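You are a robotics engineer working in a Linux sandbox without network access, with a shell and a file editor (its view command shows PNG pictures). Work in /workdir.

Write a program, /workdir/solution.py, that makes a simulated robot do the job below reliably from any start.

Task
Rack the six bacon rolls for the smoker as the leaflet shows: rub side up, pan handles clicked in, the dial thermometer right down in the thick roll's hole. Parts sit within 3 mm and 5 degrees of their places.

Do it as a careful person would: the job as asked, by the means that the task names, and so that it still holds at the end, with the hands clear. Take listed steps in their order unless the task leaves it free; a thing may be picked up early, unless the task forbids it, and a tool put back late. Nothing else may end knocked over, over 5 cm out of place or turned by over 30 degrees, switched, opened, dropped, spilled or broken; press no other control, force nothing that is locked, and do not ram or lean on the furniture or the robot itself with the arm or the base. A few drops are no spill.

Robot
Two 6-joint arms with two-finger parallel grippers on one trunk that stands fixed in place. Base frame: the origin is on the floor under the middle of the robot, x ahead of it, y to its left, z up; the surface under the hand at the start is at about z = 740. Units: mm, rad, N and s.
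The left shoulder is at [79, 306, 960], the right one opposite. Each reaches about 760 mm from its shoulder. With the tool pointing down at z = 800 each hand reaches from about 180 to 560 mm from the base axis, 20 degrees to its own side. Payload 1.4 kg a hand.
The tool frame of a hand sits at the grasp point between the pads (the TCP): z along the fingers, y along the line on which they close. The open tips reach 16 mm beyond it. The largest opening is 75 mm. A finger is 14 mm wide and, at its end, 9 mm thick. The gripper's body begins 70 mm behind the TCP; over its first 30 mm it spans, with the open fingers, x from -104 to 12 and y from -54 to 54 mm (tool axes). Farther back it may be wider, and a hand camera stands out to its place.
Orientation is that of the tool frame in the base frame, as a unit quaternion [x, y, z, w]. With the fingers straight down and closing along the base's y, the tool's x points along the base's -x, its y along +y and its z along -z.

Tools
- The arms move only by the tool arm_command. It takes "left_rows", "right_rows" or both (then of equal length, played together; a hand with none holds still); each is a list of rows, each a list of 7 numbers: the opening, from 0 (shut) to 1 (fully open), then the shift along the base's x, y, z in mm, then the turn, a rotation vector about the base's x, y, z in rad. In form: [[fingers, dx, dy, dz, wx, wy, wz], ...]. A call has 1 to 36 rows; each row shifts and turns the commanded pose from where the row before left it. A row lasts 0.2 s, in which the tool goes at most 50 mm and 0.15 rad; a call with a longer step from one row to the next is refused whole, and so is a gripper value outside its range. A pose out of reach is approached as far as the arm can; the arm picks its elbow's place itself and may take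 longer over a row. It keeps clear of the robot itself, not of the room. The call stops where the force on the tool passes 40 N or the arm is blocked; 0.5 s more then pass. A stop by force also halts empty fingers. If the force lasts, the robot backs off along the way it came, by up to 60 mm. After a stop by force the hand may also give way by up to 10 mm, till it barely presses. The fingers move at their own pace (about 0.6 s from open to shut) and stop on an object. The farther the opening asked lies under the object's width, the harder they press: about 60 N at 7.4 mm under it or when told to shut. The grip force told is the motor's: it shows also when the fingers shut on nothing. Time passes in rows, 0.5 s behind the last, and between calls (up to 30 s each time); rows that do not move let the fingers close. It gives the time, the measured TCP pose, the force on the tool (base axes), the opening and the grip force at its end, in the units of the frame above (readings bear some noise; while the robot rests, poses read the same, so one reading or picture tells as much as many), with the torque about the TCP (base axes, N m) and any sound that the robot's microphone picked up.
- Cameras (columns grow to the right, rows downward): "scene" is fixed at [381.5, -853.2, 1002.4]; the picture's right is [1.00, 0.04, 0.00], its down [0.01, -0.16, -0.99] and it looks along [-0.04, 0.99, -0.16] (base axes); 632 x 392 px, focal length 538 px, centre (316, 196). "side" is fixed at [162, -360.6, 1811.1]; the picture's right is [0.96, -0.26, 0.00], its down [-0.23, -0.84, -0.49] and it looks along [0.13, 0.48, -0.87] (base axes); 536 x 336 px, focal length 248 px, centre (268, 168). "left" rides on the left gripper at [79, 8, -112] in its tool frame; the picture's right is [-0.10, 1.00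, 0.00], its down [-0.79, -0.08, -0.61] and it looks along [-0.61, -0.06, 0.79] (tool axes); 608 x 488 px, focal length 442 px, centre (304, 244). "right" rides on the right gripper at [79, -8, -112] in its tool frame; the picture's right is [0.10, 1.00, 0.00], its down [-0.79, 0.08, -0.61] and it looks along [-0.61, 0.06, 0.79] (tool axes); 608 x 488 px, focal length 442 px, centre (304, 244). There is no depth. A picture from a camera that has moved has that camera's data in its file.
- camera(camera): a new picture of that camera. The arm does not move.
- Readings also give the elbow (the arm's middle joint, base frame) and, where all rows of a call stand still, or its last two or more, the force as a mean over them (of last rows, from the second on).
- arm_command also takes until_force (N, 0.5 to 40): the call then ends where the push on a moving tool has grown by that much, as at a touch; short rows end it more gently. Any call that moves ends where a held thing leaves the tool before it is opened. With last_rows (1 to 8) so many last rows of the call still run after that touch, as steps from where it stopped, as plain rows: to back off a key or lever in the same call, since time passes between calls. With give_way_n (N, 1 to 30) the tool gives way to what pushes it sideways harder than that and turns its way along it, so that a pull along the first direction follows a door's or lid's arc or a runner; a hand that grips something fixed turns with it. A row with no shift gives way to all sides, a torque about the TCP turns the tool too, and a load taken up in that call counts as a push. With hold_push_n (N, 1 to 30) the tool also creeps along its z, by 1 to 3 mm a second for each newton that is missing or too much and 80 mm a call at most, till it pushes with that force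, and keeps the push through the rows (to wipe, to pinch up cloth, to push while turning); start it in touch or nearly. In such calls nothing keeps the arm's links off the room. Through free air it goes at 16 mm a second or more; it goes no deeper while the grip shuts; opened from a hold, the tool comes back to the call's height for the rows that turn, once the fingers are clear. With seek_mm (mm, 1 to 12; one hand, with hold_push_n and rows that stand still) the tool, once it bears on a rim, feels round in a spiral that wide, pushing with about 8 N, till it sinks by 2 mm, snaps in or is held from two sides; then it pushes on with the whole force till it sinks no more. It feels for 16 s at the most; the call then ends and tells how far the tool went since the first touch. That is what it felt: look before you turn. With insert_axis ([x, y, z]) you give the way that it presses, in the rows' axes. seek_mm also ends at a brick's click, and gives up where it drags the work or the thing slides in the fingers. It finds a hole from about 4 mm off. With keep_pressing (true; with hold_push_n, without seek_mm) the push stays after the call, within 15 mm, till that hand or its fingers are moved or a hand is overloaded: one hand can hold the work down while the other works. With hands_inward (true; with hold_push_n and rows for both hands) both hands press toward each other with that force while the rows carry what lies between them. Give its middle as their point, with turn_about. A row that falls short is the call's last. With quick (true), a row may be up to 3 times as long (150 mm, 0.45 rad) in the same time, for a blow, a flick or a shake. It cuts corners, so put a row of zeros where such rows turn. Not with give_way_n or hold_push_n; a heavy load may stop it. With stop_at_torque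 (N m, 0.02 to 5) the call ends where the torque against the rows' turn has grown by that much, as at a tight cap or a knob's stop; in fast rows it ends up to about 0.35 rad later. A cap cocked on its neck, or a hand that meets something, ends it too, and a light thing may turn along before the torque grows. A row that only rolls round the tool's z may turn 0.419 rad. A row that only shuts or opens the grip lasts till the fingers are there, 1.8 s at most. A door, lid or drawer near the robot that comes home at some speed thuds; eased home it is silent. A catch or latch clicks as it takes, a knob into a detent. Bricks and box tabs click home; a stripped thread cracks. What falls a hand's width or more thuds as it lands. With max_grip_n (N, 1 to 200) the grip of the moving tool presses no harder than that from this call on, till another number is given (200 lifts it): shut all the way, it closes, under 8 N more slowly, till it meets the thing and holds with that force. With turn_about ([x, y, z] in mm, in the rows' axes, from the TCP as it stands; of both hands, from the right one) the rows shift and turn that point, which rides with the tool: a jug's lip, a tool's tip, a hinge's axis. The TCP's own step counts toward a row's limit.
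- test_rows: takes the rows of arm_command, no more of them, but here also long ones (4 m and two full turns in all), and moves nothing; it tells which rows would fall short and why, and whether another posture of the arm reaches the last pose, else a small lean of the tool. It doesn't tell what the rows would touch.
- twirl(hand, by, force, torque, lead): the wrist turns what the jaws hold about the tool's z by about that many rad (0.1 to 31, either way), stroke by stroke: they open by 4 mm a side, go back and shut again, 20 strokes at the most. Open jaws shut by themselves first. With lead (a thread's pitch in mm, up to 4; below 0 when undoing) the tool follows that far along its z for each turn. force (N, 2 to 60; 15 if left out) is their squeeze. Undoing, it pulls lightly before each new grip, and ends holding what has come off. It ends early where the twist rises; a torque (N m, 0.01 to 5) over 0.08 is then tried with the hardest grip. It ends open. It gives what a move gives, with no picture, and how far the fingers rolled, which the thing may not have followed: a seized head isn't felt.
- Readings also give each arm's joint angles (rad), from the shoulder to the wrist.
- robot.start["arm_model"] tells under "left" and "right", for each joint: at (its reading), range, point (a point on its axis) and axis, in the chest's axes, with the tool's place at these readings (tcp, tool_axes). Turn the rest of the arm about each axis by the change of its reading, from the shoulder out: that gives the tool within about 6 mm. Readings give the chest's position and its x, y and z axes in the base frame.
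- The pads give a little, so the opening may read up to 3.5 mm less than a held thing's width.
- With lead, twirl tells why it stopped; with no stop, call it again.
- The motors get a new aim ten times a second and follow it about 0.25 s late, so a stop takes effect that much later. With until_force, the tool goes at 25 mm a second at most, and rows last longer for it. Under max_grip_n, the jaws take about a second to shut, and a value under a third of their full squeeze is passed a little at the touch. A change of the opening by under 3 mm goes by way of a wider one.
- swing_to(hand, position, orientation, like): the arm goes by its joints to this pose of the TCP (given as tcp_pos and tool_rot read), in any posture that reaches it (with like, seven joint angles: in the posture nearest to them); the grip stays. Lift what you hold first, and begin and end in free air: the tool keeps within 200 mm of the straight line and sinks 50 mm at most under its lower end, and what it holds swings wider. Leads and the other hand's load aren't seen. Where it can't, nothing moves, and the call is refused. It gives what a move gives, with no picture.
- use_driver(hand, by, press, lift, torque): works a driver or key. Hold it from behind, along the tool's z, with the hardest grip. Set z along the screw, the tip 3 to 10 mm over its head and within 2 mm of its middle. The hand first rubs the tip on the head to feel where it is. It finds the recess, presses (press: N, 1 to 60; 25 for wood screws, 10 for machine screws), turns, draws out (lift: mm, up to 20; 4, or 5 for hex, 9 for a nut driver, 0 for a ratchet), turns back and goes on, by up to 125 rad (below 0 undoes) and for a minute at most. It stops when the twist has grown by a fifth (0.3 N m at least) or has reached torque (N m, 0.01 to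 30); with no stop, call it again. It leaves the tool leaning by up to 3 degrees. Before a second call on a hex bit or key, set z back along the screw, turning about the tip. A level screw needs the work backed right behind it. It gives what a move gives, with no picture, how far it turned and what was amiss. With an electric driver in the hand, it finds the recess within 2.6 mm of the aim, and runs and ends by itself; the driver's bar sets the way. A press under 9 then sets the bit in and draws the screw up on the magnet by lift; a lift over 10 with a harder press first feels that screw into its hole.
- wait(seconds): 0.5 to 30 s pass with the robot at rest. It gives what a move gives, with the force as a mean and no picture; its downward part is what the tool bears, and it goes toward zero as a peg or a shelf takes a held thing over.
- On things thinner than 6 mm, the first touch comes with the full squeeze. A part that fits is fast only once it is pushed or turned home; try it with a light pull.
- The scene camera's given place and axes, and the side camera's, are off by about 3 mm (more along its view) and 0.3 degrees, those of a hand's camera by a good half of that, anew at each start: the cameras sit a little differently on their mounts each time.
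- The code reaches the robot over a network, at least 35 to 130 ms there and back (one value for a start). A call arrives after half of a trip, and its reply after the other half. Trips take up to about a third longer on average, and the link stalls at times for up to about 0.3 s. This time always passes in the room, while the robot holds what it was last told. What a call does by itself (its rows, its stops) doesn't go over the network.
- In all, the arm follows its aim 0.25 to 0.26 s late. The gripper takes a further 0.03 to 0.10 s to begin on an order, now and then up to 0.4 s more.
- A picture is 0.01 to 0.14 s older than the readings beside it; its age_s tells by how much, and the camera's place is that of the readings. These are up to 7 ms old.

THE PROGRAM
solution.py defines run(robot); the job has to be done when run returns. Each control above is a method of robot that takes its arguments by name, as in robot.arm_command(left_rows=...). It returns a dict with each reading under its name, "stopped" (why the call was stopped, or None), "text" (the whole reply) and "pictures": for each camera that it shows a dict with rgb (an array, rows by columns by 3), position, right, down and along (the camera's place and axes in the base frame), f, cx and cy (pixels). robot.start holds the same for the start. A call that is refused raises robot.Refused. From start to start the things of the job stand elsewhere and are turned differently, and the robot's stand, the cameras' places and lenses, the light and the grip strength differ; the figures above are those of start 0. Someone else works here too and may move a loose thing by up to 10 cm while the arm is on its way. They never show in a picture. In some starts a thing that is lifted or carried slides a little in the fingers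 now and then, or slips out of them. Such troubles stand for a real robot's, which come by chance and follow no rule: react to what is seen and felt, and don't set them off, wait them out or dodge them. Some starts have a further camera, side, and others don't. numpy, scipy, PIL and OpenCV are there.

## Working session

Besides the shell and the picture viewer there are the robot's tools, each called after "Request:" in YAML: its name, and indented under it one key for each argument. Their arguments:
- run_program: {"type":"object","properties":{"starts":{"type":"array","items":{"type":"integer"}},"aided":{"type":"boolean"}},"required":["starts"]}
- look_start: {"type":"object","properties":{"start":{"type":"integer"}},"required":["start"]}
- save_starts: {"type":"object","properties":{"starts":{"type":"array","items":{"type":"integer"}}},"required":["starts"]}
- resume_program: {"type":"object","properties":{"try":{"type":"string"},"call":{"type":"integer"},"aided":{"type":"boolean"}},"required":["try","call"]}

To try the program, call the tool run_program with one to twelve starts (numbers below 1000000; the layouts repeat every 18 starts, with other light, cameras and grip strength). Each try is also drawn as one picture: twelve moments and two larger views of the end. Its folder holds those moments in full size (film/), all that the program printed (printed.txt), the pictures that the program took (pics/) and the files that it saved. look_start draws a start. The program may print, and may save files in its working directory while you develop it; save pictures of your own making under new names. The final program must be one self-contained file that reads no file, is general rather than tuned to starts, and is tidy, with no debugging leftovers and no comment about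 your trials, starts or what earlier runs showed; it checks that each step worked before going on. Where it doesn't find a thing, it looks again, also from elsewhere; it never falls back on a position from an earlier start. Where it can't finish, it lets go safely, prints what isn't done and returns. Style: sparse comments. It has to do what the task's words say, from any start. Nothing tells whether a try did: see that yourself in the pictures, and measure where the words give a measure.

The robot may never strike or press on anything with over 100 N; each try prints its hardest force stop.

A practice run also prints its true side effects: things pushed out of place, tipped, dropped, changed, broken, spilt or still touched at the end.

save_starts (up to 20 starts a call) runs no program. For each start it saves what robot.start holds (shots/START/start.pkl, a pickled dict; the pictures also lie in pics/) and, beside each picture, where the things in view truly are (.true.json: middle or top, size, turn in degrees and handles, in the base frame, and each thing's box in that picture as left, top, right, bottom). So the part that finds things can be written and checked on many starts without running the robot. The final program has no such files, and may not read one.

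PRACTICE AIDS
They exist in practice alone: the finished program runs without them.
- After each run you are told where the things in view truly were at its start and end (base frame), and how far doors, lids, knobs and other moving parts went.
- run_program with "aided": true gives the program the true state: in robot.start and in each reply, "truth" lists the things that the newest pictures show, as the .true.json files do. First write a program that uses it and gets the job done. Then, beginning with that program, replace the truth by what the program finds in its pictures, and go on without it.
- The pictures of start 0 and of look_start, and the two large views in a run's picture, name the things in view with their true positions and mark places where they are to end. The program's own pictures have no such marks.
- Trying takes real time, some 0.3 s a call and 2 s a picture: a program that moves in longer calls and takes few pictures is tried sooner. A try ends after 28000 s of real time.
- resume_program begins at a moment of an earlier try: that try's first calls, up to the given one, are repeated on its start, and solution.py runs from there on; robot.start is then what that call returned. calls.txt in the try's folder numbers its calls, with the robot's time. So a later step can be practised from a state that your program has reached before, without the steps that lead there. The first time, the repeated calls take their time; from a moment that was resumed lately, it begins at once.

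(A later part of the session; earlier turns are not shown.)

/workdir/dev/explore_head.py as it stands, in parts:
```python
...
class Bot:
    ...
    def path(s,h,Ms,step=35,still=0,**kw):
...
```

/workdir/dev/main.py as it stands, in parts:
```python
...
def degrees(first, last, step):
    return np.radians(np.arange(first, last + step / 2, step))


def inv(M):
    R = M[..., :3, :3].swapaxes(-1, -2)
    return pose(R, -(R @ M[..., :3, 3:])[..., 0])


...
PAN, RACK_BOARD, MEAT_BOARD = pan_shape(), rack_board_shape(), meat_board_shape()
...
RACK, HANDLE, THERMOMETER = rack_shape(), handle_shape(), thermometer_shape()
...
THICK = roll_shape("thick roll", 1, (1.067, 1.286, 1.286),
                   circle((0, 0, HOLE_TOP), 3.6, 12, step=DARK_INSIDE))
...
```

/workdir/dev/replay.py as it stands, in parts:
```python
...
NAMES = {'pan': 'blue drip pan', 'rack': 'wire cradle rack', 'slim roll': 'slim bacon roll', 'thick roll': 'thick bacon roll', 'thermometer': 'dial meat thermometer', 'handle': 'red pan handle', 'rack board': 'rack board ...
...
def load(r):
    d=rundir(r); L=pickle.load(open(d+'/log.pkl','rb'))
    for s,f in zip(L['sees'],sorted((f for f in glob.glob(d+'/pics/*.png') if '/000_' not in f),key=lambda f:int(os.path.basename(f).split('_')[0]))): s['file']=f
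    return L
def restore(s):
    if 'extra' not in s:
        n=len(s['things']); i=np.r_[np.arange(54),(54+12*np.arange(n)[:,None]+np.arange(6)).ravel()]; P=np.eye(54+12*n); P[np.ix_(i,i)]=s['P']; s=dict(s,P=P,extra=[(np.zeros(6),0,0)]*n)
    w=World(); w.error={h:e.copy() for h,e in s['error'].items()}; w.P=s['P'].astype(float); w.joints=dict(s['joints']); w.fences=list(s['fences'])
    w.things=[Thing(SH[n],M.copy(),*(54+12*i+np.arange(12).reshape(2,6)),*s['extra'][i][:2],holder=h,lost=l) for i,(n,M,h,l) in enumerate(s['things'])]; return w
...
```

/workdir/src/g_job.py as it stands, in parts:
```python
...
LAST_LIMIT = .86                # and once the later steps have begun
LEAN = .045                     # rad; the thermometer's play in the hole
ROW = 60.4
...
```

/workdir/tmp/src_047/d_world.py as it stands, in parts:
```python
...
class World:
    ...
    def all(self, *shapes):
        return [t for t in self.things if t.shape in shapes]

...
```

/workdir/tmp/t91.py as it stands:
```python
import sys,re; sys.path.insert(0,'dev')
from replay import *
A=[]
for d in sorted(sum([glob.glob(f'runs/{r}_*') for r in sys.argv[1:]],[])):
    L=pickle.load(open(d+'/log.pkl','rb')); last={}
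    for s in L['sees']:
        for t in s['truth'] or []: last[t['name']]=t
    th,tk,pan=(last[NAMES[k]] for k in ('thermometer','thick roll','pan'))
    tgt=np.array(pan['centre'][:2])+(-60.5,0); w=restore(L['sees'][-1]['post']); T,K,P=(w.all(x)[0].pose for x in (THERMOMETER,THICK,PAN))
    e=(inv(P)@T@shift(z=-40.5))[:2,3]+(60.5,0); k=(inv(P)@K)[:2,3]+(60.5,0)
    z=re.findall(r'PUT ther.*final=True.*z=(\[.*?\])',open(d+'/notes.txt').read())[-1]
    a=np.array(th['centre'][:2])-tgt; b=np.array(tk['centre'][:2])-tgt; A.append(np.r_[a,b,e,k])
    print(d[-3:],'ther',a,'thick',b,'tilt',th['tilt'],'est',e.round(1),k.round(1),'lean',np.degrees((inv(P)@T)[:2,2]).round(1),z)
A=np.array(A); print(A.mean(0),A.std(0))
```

View /workdir/runs/049_start465/film.png

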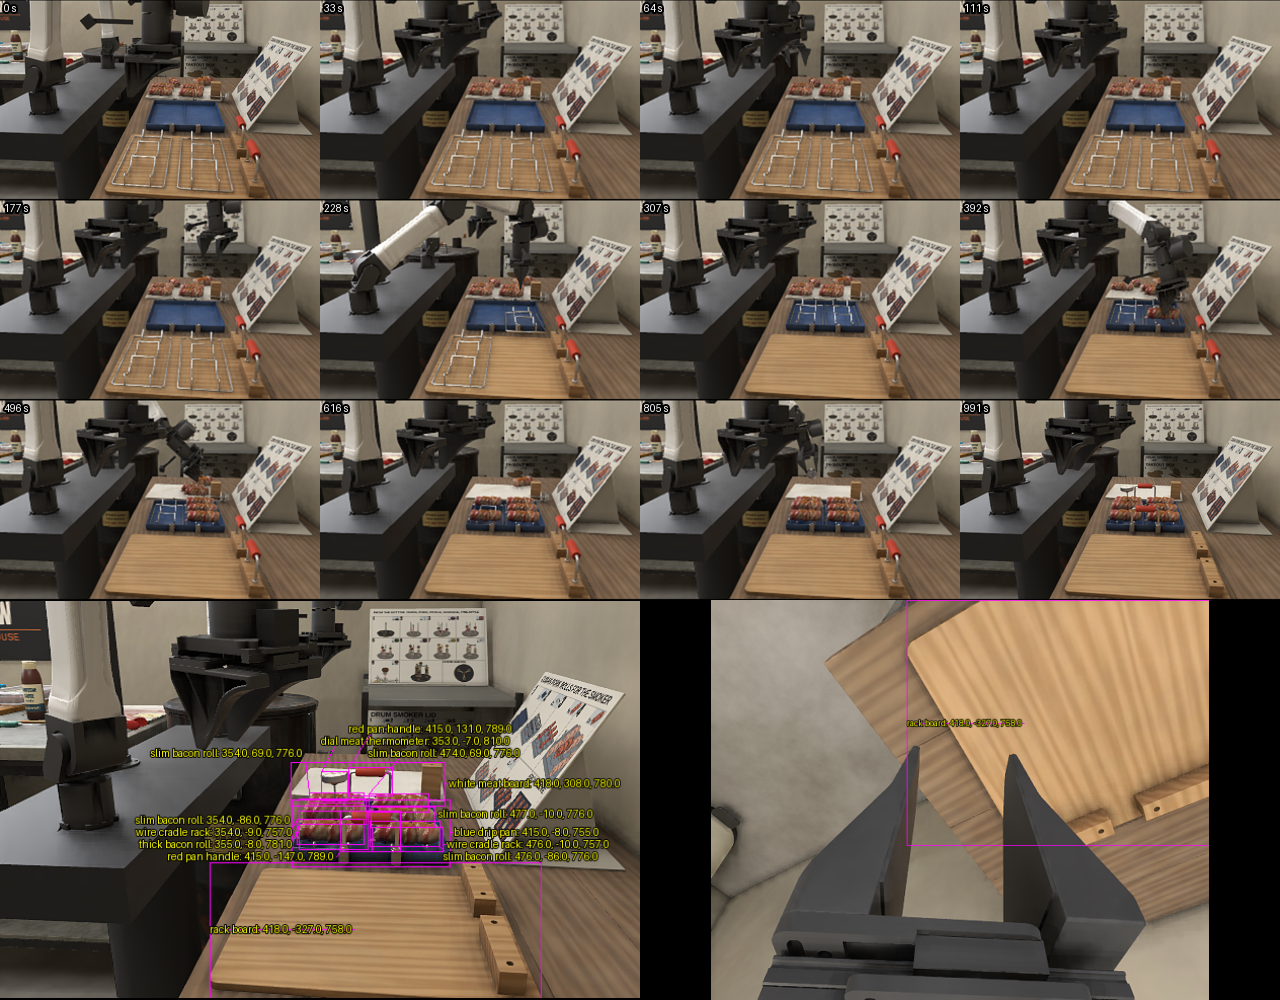

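```bash
cd /workdir && python tmp/t91.py 043 046 047 2>&1 | cut -c1-110; cat tmp/lean.py; grep -n "LEAN\|TILT\|  =>" runs/048_start*/notes.txt | head -5
```

```text
400 ther [0.5 0. ] thick [-0.5 -1. ] tilt 3 est [1.3 0.7] [-0.1 -0.2] lean [1.2 1.8] [0.31, 0.17, -0.94]
401 ther [-1.5  1. ] thick [-0.5  0. ] tilt 4 est [-1.8  1.1] [-0.3 -0.3] lean [-2.8  1.2] [0.34, 0.07, -0.94]
402 ther [0.5 0. ] thick [1.5 0. ] tilt 3 est [ 0.2 -0.9] [1.7 0.6] lean [-2.1  0.7] [-0.19, -0.28, -0.94]
403 ther [-2.5 -2. ] thick [-1.5  0. ] tilt 4 est [-3.  -2.6] [-0.2 -0.4] lean [-0.6 -1. ] [-0.24, -0.24, -0.9
404 ther [-0.5  0. ] thick [0.5 0. ] tilt 3 est [-1.1  0.1] [ 0.4 -0.1] lean [-2.4  0.5] [0.43, 0.24, -0.87]
405 ther [0.5 0. ] thick [-0.5 -1. ] tilt 3 est [1.7 0. ] [-0.6 -1.4] lean [0.8 0.5] [0.44, 0.24, -0.87]
406 ther [-1.5  2. ] thick [-0.5  2. ] tilt 3 est [-1.7  1.6] [0.4 1.9] lean [-2.1  1.2] [-0.17, -0.29, -0.94]
407 ther [ 0.5 -2. ] thick [ 1.5 -1. ] tilt 5 est [-0.6 -3.5] [ 1.4 -1. ] lean [-2.3 -1.7] [-0.16, -0.61, -0.7
408 ther [-0.5  0. ] thick [ 0.5 -1. ] tilt 2 est [-0.2 -0.1] [ 0.6 -0.8] lean [-1.7  0.8] [0.31, 0.17, -0.93]
409 ther [-0.5  1. ] thick [0.5 0. ] tilt 3 est [-0.3  0.4] [ 0.7 -0.4] lean [-2.8  0.4] [0.48, 0.11, -0.87]
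410 ther [ 0.5 -2. ] thick [-0.5 -1. ] tilt 4 est [ 1.5 -3. ] [ 0.1 -1. ] lean [ 1.2 -1.9] [0.25, -0.44, -0.86
411 ther [2.5 1. ] thick [ 1.5 -1. ] tilt 3 est [1.2 0.2] [ 0.7 -0.8] lean [-0.   3.8] [-0.21, -0.85, -0.49]
420 ther [-1.5  0. ] thick [-0.5 -1. ] tilt 4 est [-1.8  1. ] [ 0.4 -0.8] lean [-2.1  1.4] [0.24, 0.22, -0.94]
421 ther [-0.5 -1. ] thick [ 0.5 -1. ] tilt 2 est [-1.3 -0.9] [ 1.1 -1.3] lean [-0.8  0.5] [-0.19, -0.3, -0.94
422 ther [-0.5 -2. ] thick [ 0.5 -1. ] tilt 2 est [-0.6 -1.9] [ 0.9 -1.4] lean [-2.3 -0.2] [0.44, 0.23, -0.87]
423 ther [-1.5  0. ] thick [-0.5 -1. ] tilt 4 est [-1.6 -0.2] [-0.4 -1.3] lean [-2.9  1.3] [0.44, 0.23, -0.87]
424 ther [1.5 0. ] thick [0.5 1. ] tilt 3 est [ 2.5 -0.4] [0.8 1.7] lean [ 0.7 -1.9] [0.32, -0.09, -0.94]
425 ther [-1.5 -1. ] thick [-0.5  0. ] tilt 4 est [-2.  -1.5] [0. 1.] lean [-2.1 -0.9] [-0.15, -0.62, -0.77]
426 ther [0.5 1. ] thick [1.5 0. ] tilt 1 est [-0.2  0.6] [0.7 0.3] lean [-1.   0.4] [-0.17, -0.31, -0.94]
427 ther [-0.5  1. ] thick [-0.5  0. ] tilt 3 est [-0.6  1.2] [0.2 0.3] lean [-1.2  2.9] [-0.26, -0.43, -0.87]
428 ther [-0.5  0. ] thick [-1.5  0. ] tilt 2 est [0.7 0.5] [-0.7 -0.1] lean [2.1 0.5] [0.44, 0.25, -0.86]
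429 ther [-1.5  0. ] thick [-0.5 -1. ] tilt 3 est [-1.5  0.3] [-1.2 -1. ] lean [-0.1  3. ] [-0.24, -0.84, -0.4
430 ther [-0.5 -2. ] thick [ 0.5 -1. ] tilt 3 est [-1.4 -2.6] [ 0. -1.] lean [-1.6 -1.8] [-0.17, -0.62, -0.76]
431 ther [-0.5  1. ] thick [0.5 0. ] tilt 3 est [0.2 0.4] [1.3 0.5] lean [-2.1  0.2] [-0.17, -0.29, -0.94]
432 ther [-1.5  1. ] thick [-0.5  0. ] tilt 3 est [-1.1  0.9] [-0.1 -0.5] lean [-0.9  2.2] [0.24, 0.24, -0.94]
433 ther [-1.5  1. ] thick [-0.5  0. ] tilt 3 est [-1.2  0.9] [ 0.7 -0.2] lean [-2.5  0.9] [0.24, 0.22, -0.94]
434 ther [-1.5  2. ] thick [0.5 1. ] tilt 3 est [-1.6  2.4] [-0.2  1. ] lean [-2.9  0.8] [0.23, 0.23, -0.95]
435 ther [-1.5  0. ] thick [-0.5 -1. ] tilt 3 est [-1.9 -0.3] [ 0.3 -0.6] lean [-2.2  1.2] [-0.09, -0.33, -0.9
436 ther [-1.5 -1. ] thick [-0.5  0. ] tilt 1 est [-1.4 -2.1] [ 0.2 -0.1] lean [-0.2  0.6] [-0.09, -0.32, -0.9
437 ther [-1.5  0. ] thick [-0.5 -1. ] tilt 2 est [-1.9  0.6] [-0.8 -0.7] lean [-0.2  1.4] [0.35, 0.07, -0.94]
438 ther [-1.5 -2. ] thick [-0.5 -1. ] tilt 4 est [-1.5 -3. ] [ 0.1 -1. ] lean [-2.1 -1.8] [0.25, 0.23, -0.94]
439 ther [0.5 0. ] thick [ 0.5 -1. ] tilt 0 est [1.1 0.2] [ 0.5 -0.6] lean [-0.3  0.5] [0.34, 0.07, -0.94]
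443 ther [-1.5  0. ] thick [-0.5  1. ] tilt 3 est [-1.6 -1.2] [-0.5  1.4] lean [-0.1 -1.5] [-0.15, -0.62, -0.7
444 ther [-1.5  2. ] thick [-0.5  0. ] tilt 2 est [-1.3  1.8] [-0.5  0.4] lean [-0.9  1.5] [0.32, 0.17, -0.93]
447 ther [-1.5  2. ] thick [-0.5  1. ] tilt 3 est [-1.3  3.3] [-0.8  1. ] lean [-0.5  1.9] [-0.22, -0.85, -0.4
448 ther [-1.5 -1. ] thick [-0.5  1. ] tilt 4 est [-2.1 -1.4] [-0.9  0.2] lean [-2.6 -1.6] [-0.17, -0.62, -0.7
[-0.69  0.   -0.06 -0.25 -0.74 -0.2   0.17 -0.19] [1.05 1.2  0.76 0.79 1.27 1.56 0.68 0.87]

_finish = Job.finish
del STEPS[-1]; del SLOTS[-2:]; STEPS[1][:] = []; del STEPS[1]; del SLOTS[2:7]; del STEPS[0][0]; del SLOTS[0]
def finish(self):
    global LEAN
    w = self.world; rng = np.random.default_rng(int(self.robot.start['pictures']['left']['rgb'].sum()) % 100000); slot = SLOTS[-1]
    whole = list(STEPS); del STEPS[-1]; _finish(self); STEPS[:] = whole[-1:]
    for k in range(9):
        LEAN = (.045, .06, .03)[k % 3]; roll, = w.all(THICK); t, = w.all(THERMOMETER)
        want = (self.pan.pose @ THICK_ROLL.offset - roll.pose)[:2, 3]
        self.done.pop(slot, None); self.tries.clear(); _finish(self)
        tr = {u['name']: u for s in LOG['sees'][-3:] for u in s['truth']}; a, b = tr[NAMES['thermometer']], tr[NAMES['thick roll']]; nom = np.array(tr[NAMES['pan']]['centre'][:2]) - (60.5, 0)
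        note('LEAN', LEAN, *want.round(2), *((t.pose @ shift(z=-40.5) - roll.pose)[:2, 3]).round(2), *(a['centre'][:2] - nom), *(b['centre'][:2] - nom), a['tilt'], a['centre'][2], self.tries[slot])
Job.finish = finish
runs/048_start450/notes.txt:34:  => off [ 0.3 -0.1  0.3  0.   0.2 -0.2]
runs/048_start450/notes.txt:62:  => off [ 0.7 -0.1  0.3  0.7 -0.2  0.3]
runs/048_start450/notes.txt:86:  => off [ 0.9  0.6 -0.8  0.1 -1.  -0.5]
runs/048_start450/notes.txt:90:LEAN 0.045 -0.7 0.16 -1.38 -0.23 -0.5 -1.0 0.5 0.0 2 810.0 1
runs/048_start450/notes.txt:105:  => off [ 0.5  0.6 -0.5 -0.3 -0.8 -0.4]
```

```bash
cd /workdir && cat > tmp/t92.py <<'E'
import sys,re; sys.path.insert(0,'dev')
from replay import *
for d in sorted(sum([glob.glob(f'runs/{r}_*') for r in sys.argv[1:]],[])):
    L=pickle.load(open(d+'/log.pkl','rb')); last={}
    for s in L['sees']:
        for t in s['truth'] or []: last[t['name']]=t
    th,tk,pan=(last[NAMES[k]] for k in ('thermometer','thick roll','pan'))
    w=restore(L['sees'][-1]['post']); T,K,P=(w.all(x)[0].pose for x in (THERMOMETER,THICK,PAN))
    print(d[-3:],'ther tilt',th['tilt'],'thick tilt',tk['tilt'],'est thick',np.degrees((inv(P)@K)[:2,2]).round(1),'est ther',np.degrees((inv(P)@T)[:2,2]).round(1))
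print(th, tk)
E
python tmp/t92.py 047 049; grep -n "HOLE_TOP" src/*.py; grep -n "def rests" -A16 src/d_world.py
```

```text
432 ther tilt 3 thick tilt 0 est thick [-0.2  0.5] est ther [-0.9  2.2]
433 ther tilt 3 thick tilt 0 est thick [-0.4  1.2] est ther [-2.5  0.9]
434 ther tilt 3 thick tilt 0 est thick [0.2 1.3] est ther [-2.9  0.8]
435 ther tilt 3 thick tilt 0 est thick [-0.5  1. ] est ther [-2.2  1.2]
436 ther tilt 1 thick tilt 0 est thick [-0.  -0.4] est ther [-0.2  0.6]
437 ther tilt 2 thick tilt 0 est thick [0.2 1. ] est ther [-0.2  1.4]
438 ther tilt 4 thick tilt 0 est thick [0.1 0. ] est ther [-2.1 -1.8]
439 ther tilt 0 thick tilt 0 est thick [-0.4  1.2] est ther [-0.3  0.5]
443 ther tilt 3 thick tilt 0 est thick [-0.1 -1.3] est ther [-0.1 -1.5]
444 ther tilt 2 thick tilt 0 est thick [0.5 0.4] est ther [-0.9  1.5]
447 ther tilt 3 thick tilt 0 est thick [0.5 0.6] est ther [-0.5  1.9]
448 ther tilt 4 thick tilt 0 est thick [-0.1  0.4] est ther [-2.6 -1.6]
462 ther tilt 5 thick tilt 0 est thick [ 0.5 -0.1] est ther [-2.   3.7]
463 ther tilt 2 thick tilt 0 est thick [0.8 0. ] est ther [1.5 1.7]
464 ther tilt 3 thick tilt 0 est thick [-0.2 -0. ] est ther [ 1. -3.]
465 ther tilt 4 thick tilt 0 est thick [-0.7  1.3] est ther [-1.8  2.7]
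466 ther tilt 4 thick tilt 0 est thick [-0.  -1.3] est ther [-4.9 -2.9]
467 ther tilt 3 thick tilt 0 est thick [-0.1  1. ] est ther [-0.9 -3. ]
468 ther tilt 2 thick tilt 0 est thick [-0.2  1.2] est ther [ 0.  -1.5]
469 ther tilt 4 thick tilt 0 est thick [-0.4  0.7] est ther [-2.9  1.6]
470 ther tilt 3 thick tilt 0 est thick [-0.1  0.7] est ther [-2.7 -0.6]
471 ther tilt 3 thick tilt 0 est thick [0.1 0.5] est ther [2.2 1.2]
472 ther tilt 3 thick tilt 0 est thick [0.  0.2] est ther [ 1.7 -1.9]
473 ther tilt 4 thick tilt 0 est thick [0.2 0.4] est ther [-2.7  2.3]
{'name': 'dial meat thermometer', 'centre': [304.0, -57.0, 810.0], 'size': [47.0, 47.0, 81.0], 'yaw': 135.0, 'tilt': 4, 'foot_top_z': [768.0, 853.0]} {'name': 'thick bacon roll', 'centre': [305.0, -58.0, 781.0], 'size': [54.0, 108.0, 46.0], 'yaw': -90.0, 'tilt': 0, 'foot_top_z': [758.0, 804.0]}
src/b_shapes.py:273:HOLE_TOP = 21
src/b_shapes.py:279:                   circle((0, 0, HOLE_TOP), 3.6, 12, step=DARK_INSIDE))
src/g_job.py:202:         [Slot("thermometer", THERMOMETER, shift(z=HOLE_TOP + 81 - THERMOMETER.depth), THICK_ROLL)],
212:    def rests(self, thing, anchor, height):
213-        """Takes in that a thing rests at this height in the anchor's frame, if that can be so."""
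214-        def model():
215-            hand = thing.holder or "left"
216-            (A, JA), (B, JB) = self.in_camera(anchor, hand), self.in_camera(thing, hand)
217-            M = inv(A) @ B
218-            J = M[2, :3] @ (JB - adjoint(inv(M)) @ JA)[:3]
219-            return np.array([height - M[2, 3]]), J[None], spread(.4)
220-
221-        if self.surprise(*model()) < (40 if thing.shape in ROLLS else 12):
222-            self.measure(model)
223-
224-    # pictures
225-
226-    def blockers(self, camera, skip, *more):
227-        bodies = [(t.shape.boxes, self.where(t)) for t in self.things
228-                  if t.shape.solid and not t.lost and t not in skip]
```

```bash
cd /workdir && grep -h "^LEAN" runs/048_start*/notes.txt | python -c "
import sys,numpy as np
A=np.array([[float(x) for x in l.split()[1:]] for l in sys.stdin])
for v in (.03,.045,.06):
    B=A[A[:,0]==v]; print(v,len(B),'tilt',B[:,9],'miss',np.hypot(B[:,5],B[:,6]).round(1),'thick',np.hypot(B[:,7],B[:,8]).round(1))
"
```

```text
0.03 12 tilt [3. 3. 2. 3. 4. 4. 3. 4. 3. 3. 3. 2.] miss [2.1 2.5 0.5 1.1 1.1 1.1 1.1 2.1 1.8 1.1 1.8 1.1] thick [1.1 1.1 1.1 0.5 0.5 0.5 0.5 0.5 0.5 0.5 0.5 0.5]
0.045 12 tilt [2. 3. 3. 3. 4. 4. 4. 4. 4. 3. 3. 3.] miss [1.1 1.5 0.5 1.1 1.1 0.5 1.1 2.1 2.1 1.8 1.1 1.8] thick [0.5 1.1 1.1 1.5 0.5 0.5 0.5 0.5 0.5 0.5 0.5 0.5]
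0.06 12 tilt [4. 5. 4. 3. 3. 4. 3. 3. 3. 4. 4. 3.] miss [2.5 1.8 0.5 0.5 0.5 1.1 0.5 1.1 0.5 1.1 1.8 1.1] thick [0.5 1.1 1.1 1.5 0.5 0.5 0.5 0.5 0.5 0.5 0.5 0.5]
```

```bash
cd /workdir && sed -i 's/^LEAN = .045 /LEAN = .035 /' src/g_job.py && python dev/build.py && cp -r src tmp/src_050 && wc solution.py && grep -nE "#|\"\"\"" solution.py | sed -n 1,200p | cut -c1-130; grep -nE "open\(|pickle|truth|print\(|import " solution.py
```

```text
  2198  13048 108370 solution.py
1:"""Racks six bacon rolls in the drip pan, sets the thermometer and clicks in the handles.
5:"""
24:    """The job cannot go on."""
27:# ---------------------------------------------------------------- poses (4 x 4, or stacks of them)
74:    """All products of one pose from each stack."""
96:    """A pose's place and heading on the floor."""
101:    """Distance and angle between two poses."""
123:    """To the nearest box. A box is its middle, its half size and its corner radius."""
132:# ---------------------------------------------------------------- the arms
156:    """Joint angles for tool poses; out of reach, the elbow's angle falls below its limit."""
177:    """Points on one wedge-shaped finger, in the tool frame."""
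185:    """Whether points in the tool frame are in the way of the fingers or of the palm."""
204:    """Whether hand and wrist keep off the trunk, and the wrist off the table's things."""
216:# ---------------------------------------------------------------- the things' shapes
217:# A row of edges: point, tangent, the two faces' normals, colour step outward, wire radius,
218:# whether it shows only as an outline, and whether it belongs to the thing's telltale part.
241:    """Between two faces whose normals lean outward from straight up by these degrees."""
269:    """A way to lie in which a shape is searched for."""
272:    marks: list                 # (colour, weight, points)
273:    period: float = 180         # degrees of yaw after which the marks repeat
274:    variants: tuple = (np.eye(4),)  # poses of the thing that the marks do not tell apart
284:    two_way: bool = False       # the same when turned end for end
285:    blur: tuple = (.15, .003, .002)  # mm, rad and share of the distance that a match is off
286:    good: float = .65           # least quality of a match
287:    glimpse: float = .2         # least share of it that must be in sight for a match
289:    skin: np.ndarray = None     # surface points, normals and colours
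290:    plain: np.ndarray = None    # points at which it shows no colour
291:    grasps: np.ndarray = None   # tool poses in the thing's frame
293:    dislike: np.ndarray = 0     # cost of each grasp
295:    depth: float = 12           # how far it goes down into its place
296:    plugs: bool = False         # it has pins that go into holes
304:            # No finger gets under the pan or a board, however thin they are.
320:GRIP = 72                       # of a handle, over its pins' ends
442:# The slim roll on a capsule-shaped grid, from its open end on and from its top round:
443:# distance from the capsule's spine, orange and red. Each character is a level from "0" up.
444:ROLL_TABLE = """
485:"""
539:# ---------------------------------------------------------------- matching shapes to a picture
549:    """A hand camera's projection and the part of its picture that the gripper hides."""
568:        """Pixels to the nearest blind part; the fingers do not hide what is before them."""
577:        """How the points' pixels move with a small twist of the thing."""
590:        # Channels: brightness, orange against blue, red against green.
602:        """From -1 to 1 for each pixel, 0 where it does not tell."""
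622:    """Whether boxes (camera in each box's frame, half sizes) stand in front of points."""
636:    """Edges where a smooth thing's surface turns out of sight."""
652:    """What the picture holds around a shape's edges and skin, for a pose in the camera."""
681:            # Seen edge-on, a dial is no more than two lines.
698:        """Edge strength across each edge, at half-pixel offsets within reach."""
725:        """Searches the twists that S allows, by rounds of random trials."""
750:        """Normal equations for a twist towards the picture, and the match's quality."""
780:            # The light may shift and scale each colour.
794:    pose: np.ndarray            # in the camera
797:    share: float                # how much of the thing is in sight
798:    telling: bool = False       # nothing else would look like this
802:    """Fits a shape near a guess with covariance S; None if too little of it is in sight."""
829:        # In clutter, a shape fits nearly as well a little to the side.
837:    """Whether the picture shows a hole in a slim roll, or none in the thick one."""
846:    """The kind of roll that fits best at about this pose, and its match."""
854:    """The likeliest spots of a thing that lies somewhere as in rest, outside the taken hulls."""
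900:# ---------------------------------------------------------------- what is known
902:# An arm's errors: joint offsets, joint sag, base shift, a part that changes with posture, and
903:# the camera's seat.
908:SLIP = spread(2, .4, 2, .015, .06, .015)        # in the tool frame
920:    pose: np.ndarray            # in the base frame, or in the camera of the hand that holds it
921:    state: np.ndarray           # where its pose, and the bias of its matches, are in the filter
924:    eye: np.ndarray = 0         # from where it was last seen, in its own frame
926:    width: float = 0            # of the fingers round it
928:    doubts: int = 0             # looks since it was found lying oddly, till another view agrees
929:    misses: int = 0             # how often it could not be made out between the fingers
933:    """Carries a covariance from a frame's parent axes into the frame's own."""
938:    """A Kalman filter over both arms' errors and all things' poses."""
945:        self.edge = 100                             # of the table, at the robot's side
946:        self.sore = {hand: [] for hand in SIDE}     # tool poses at which something went wrong
948:            # Taken together, the errors leave a tool within millimetres of where it is read.
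973:        """Takes in a measurement; model() gives its miss, slopes and covariance."""
987:    # the arms
1020:        """Whether pictures have told where this hand's camera points."""
1025:        """The readings at which the tool truly has this pose."""
1034:    # the things
1043:        """The thing's pose in a camera, and how that changes with the filter's state."""
1065:        """Puts a thing's frame at M in its present frame."""
1074:        """Covariance for having slipped in the fingers, or having been pushed."""
1084:        """From now on the thing rides with this hand, or with None stays where it is."""
1093:        """A match's miss, slopes and noise. Most of its error lasts while the view does."""
1110:        """Takes in that a thing rests at this height in the anchor's frame, if that can be so."""
1121:    # pictures
1140:        """Trusts both an arm and the pan's place less if the pan fits best well off it."""
1151:        """Matches a thing ever farther from its pose. Rates it: 0 not in sight, over 1 there."""
1175:        """Matches the known things. Gives, for each that the picture tells of, if it is there."""
1194:        """Searches a picture for things of these shapes, besides those seen in it."""
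1219:        """Where a board, or what stands in its blocks, would be to judge by the other."""
1237:        """The best match among the shapes and their variants at a spot on the table."""
1252:                # The search has already told where in the picture it is.
1289:    # room
1292:        """For each set of points, how far it keeps from everything (up to 30 mm)."""
1306:# ---------------------------------------------------------------- planning
1308:STEP_COST = 12                  # of setting a thing down on the way
1309:TURN_COST = 8                   # of turning a rack end for end
1310:LEEWAY_COST = 60                # of making do with smaller margins
1311:RUN_UP = 70                     # mm that the hand comes in and goes off along its fingers
1320:    deeper: float = 0           # than the thing's usual depth
1331:    """Places at the roomiest spots on a board."""
1358:    """How awkward each grasp is, with the thing at each pose; inf where it cannot be done."""
1392:    """The cheapest way to bring a thing to a goal, setting it down at stops if need be."""
1407:        """For each pose, the costs of the left hand's grasps and then of the right hand's."""
1414:        """Cost, hand, grasp and width for taking the thing where it lies."""
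1426:        """Cost and place for setting the thing down as it sits in the hand."""
1433:SHORT_OF = 18                   # mm behind a roll at which the fingers come down to push it
1439:    """Ways to push a hemmed-in roll along its length: gain, roll, hand, tool and shift."""
1458:    """From one posture to another, with the wrist raised on the way."""
1470:    """Tool poses from which the hand's camera sees the target clear of the fingers."""
1477:# ---------------------------------------------------------------- moving and looking
1480:    """A step went wrong and is to be tried anew."""
1497:        # Where each tool would read if its joints did not stick.
1499:        self.ordered = {hand: np.zeros(3) for hand in SIDE}     # the sum of all rows' shifts
1517:        """Plays rows of shifts and turns. Gives why they stopped, if they did."""
1539:        """Goes through poses as the arm reads them, gently at both ends."""
1559:        """Goes straight to a true pose of the tool."""
1566:        """Repeats a move till these points of the tool are there, but pushes on no hindrance."""
1588:        """Points on the gripper and on what it holds, in the tool frame."""
1595:        """Goes over everything in the way to a true pose, with the other arm out of the way."""
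1621:        """Takes a picture, follows up the known things, and searches it for the wanted shapes."""
1631:        """Goes where a camera sees the most of the weighted points, from a new side if it can."""
1677:        """Looks over the table from a spot outward till all things of these shapes are known."""
1714:# ---------------------------------------------------------------- picking and placing
1718:        """Looks at a thing from other sides, and searches for it if it is not there."""
1729:        """Travels to goal() and makes sure that the things which it rests on are still there."""
1746:        """Takes a picture in which the thing must not be missing, or if strict, must be seen."""
1755:        """The opening, and the direction in the tool frame, that leave the fingers most room."""
1792:        """Pushes a roll along with shut fingers."""
1808:        """How far the thing's feet are beside their place, and how far above it."""
1823:        """Goes down without correcting for what stops it. Gives the height that it got to."""
1828:        """Brings a thing to just over its place, so that it drags nothing; True if it is there."""
1835:        """Pushes a thing's pins right down into their holes; True if that worked."""
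1889:# ---------------------------------------------------------------- the job
1895:    offset: np.ndarray          # in the pan, or for the thermometer in the thick roll
1897:    limit: float = .73          # share of the allowed miss that is put up with at first
1900:LAST_LIMIT = .86                # and once the later steps have begun
1901:LEAN = .035                     # rad; the thermometer's play in the hole
1934:        # The table begins before the pan, and the leaflet leans back behind it.
1944:        """Learns an arm's errors from how the pan looks."""
1955:        """Searches for what has been moved. What was in the pan has gone along with it."""
1975:            # It stands loosely in the hole, so it is set in leaning towards its place in the pan.
1982:            # A roll goes this share of the way from its place in the pan to that on the rack.
1989:        """The loose things that reach into a slot, the farthest from it first."""
2004:        """The topmost thing that lies on this one, if there is any."""
2011:        """Where a thing can be set down, to be taken anew or by the other hand."""
2031:        """Places at which a roll is more upright; from a small tilt it rolls back by itself."""
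2040:        """The next move towards a slot, or with None to anywhere out of the way."""
2052:        """Plans with ever smaller margins till there is a good way."""
2063:        """How far a thing is off a slot, as a share of what is allowed."""
2075:        """Whether a thing sits well enough; in doubt, it is looked at from other sides."""
2083:        """Picks up the thing that is the easiest to bring to the slot."""
2148:        """Looks over the work so far from both sides, and reopens the slots that are not right."""
2176:        """Sets down whatever is held, and takes the hands away."""
6:import itertools
7:import re
8:from collections import Counter
9:from contextlib import suppress
10:from dataclasses import dataclass, field
12:import cv2
13:import numpy as np
14:from scipy.ndimage import gaussian_filter1d, maximum_filter1d
15:from scipy.spatial import ConvexHull
16:from scipy.spatial.transform import Rotation
2129:            print(f"{slot.name}: it is out of place")
2171:                    print(f"{slot.name if slot else 'check'}: {mishap}")
2197:        print(f"Stopped: {why}. Not done:", ", ".join(s.name for s in SLOTS if s not in job.done))
```

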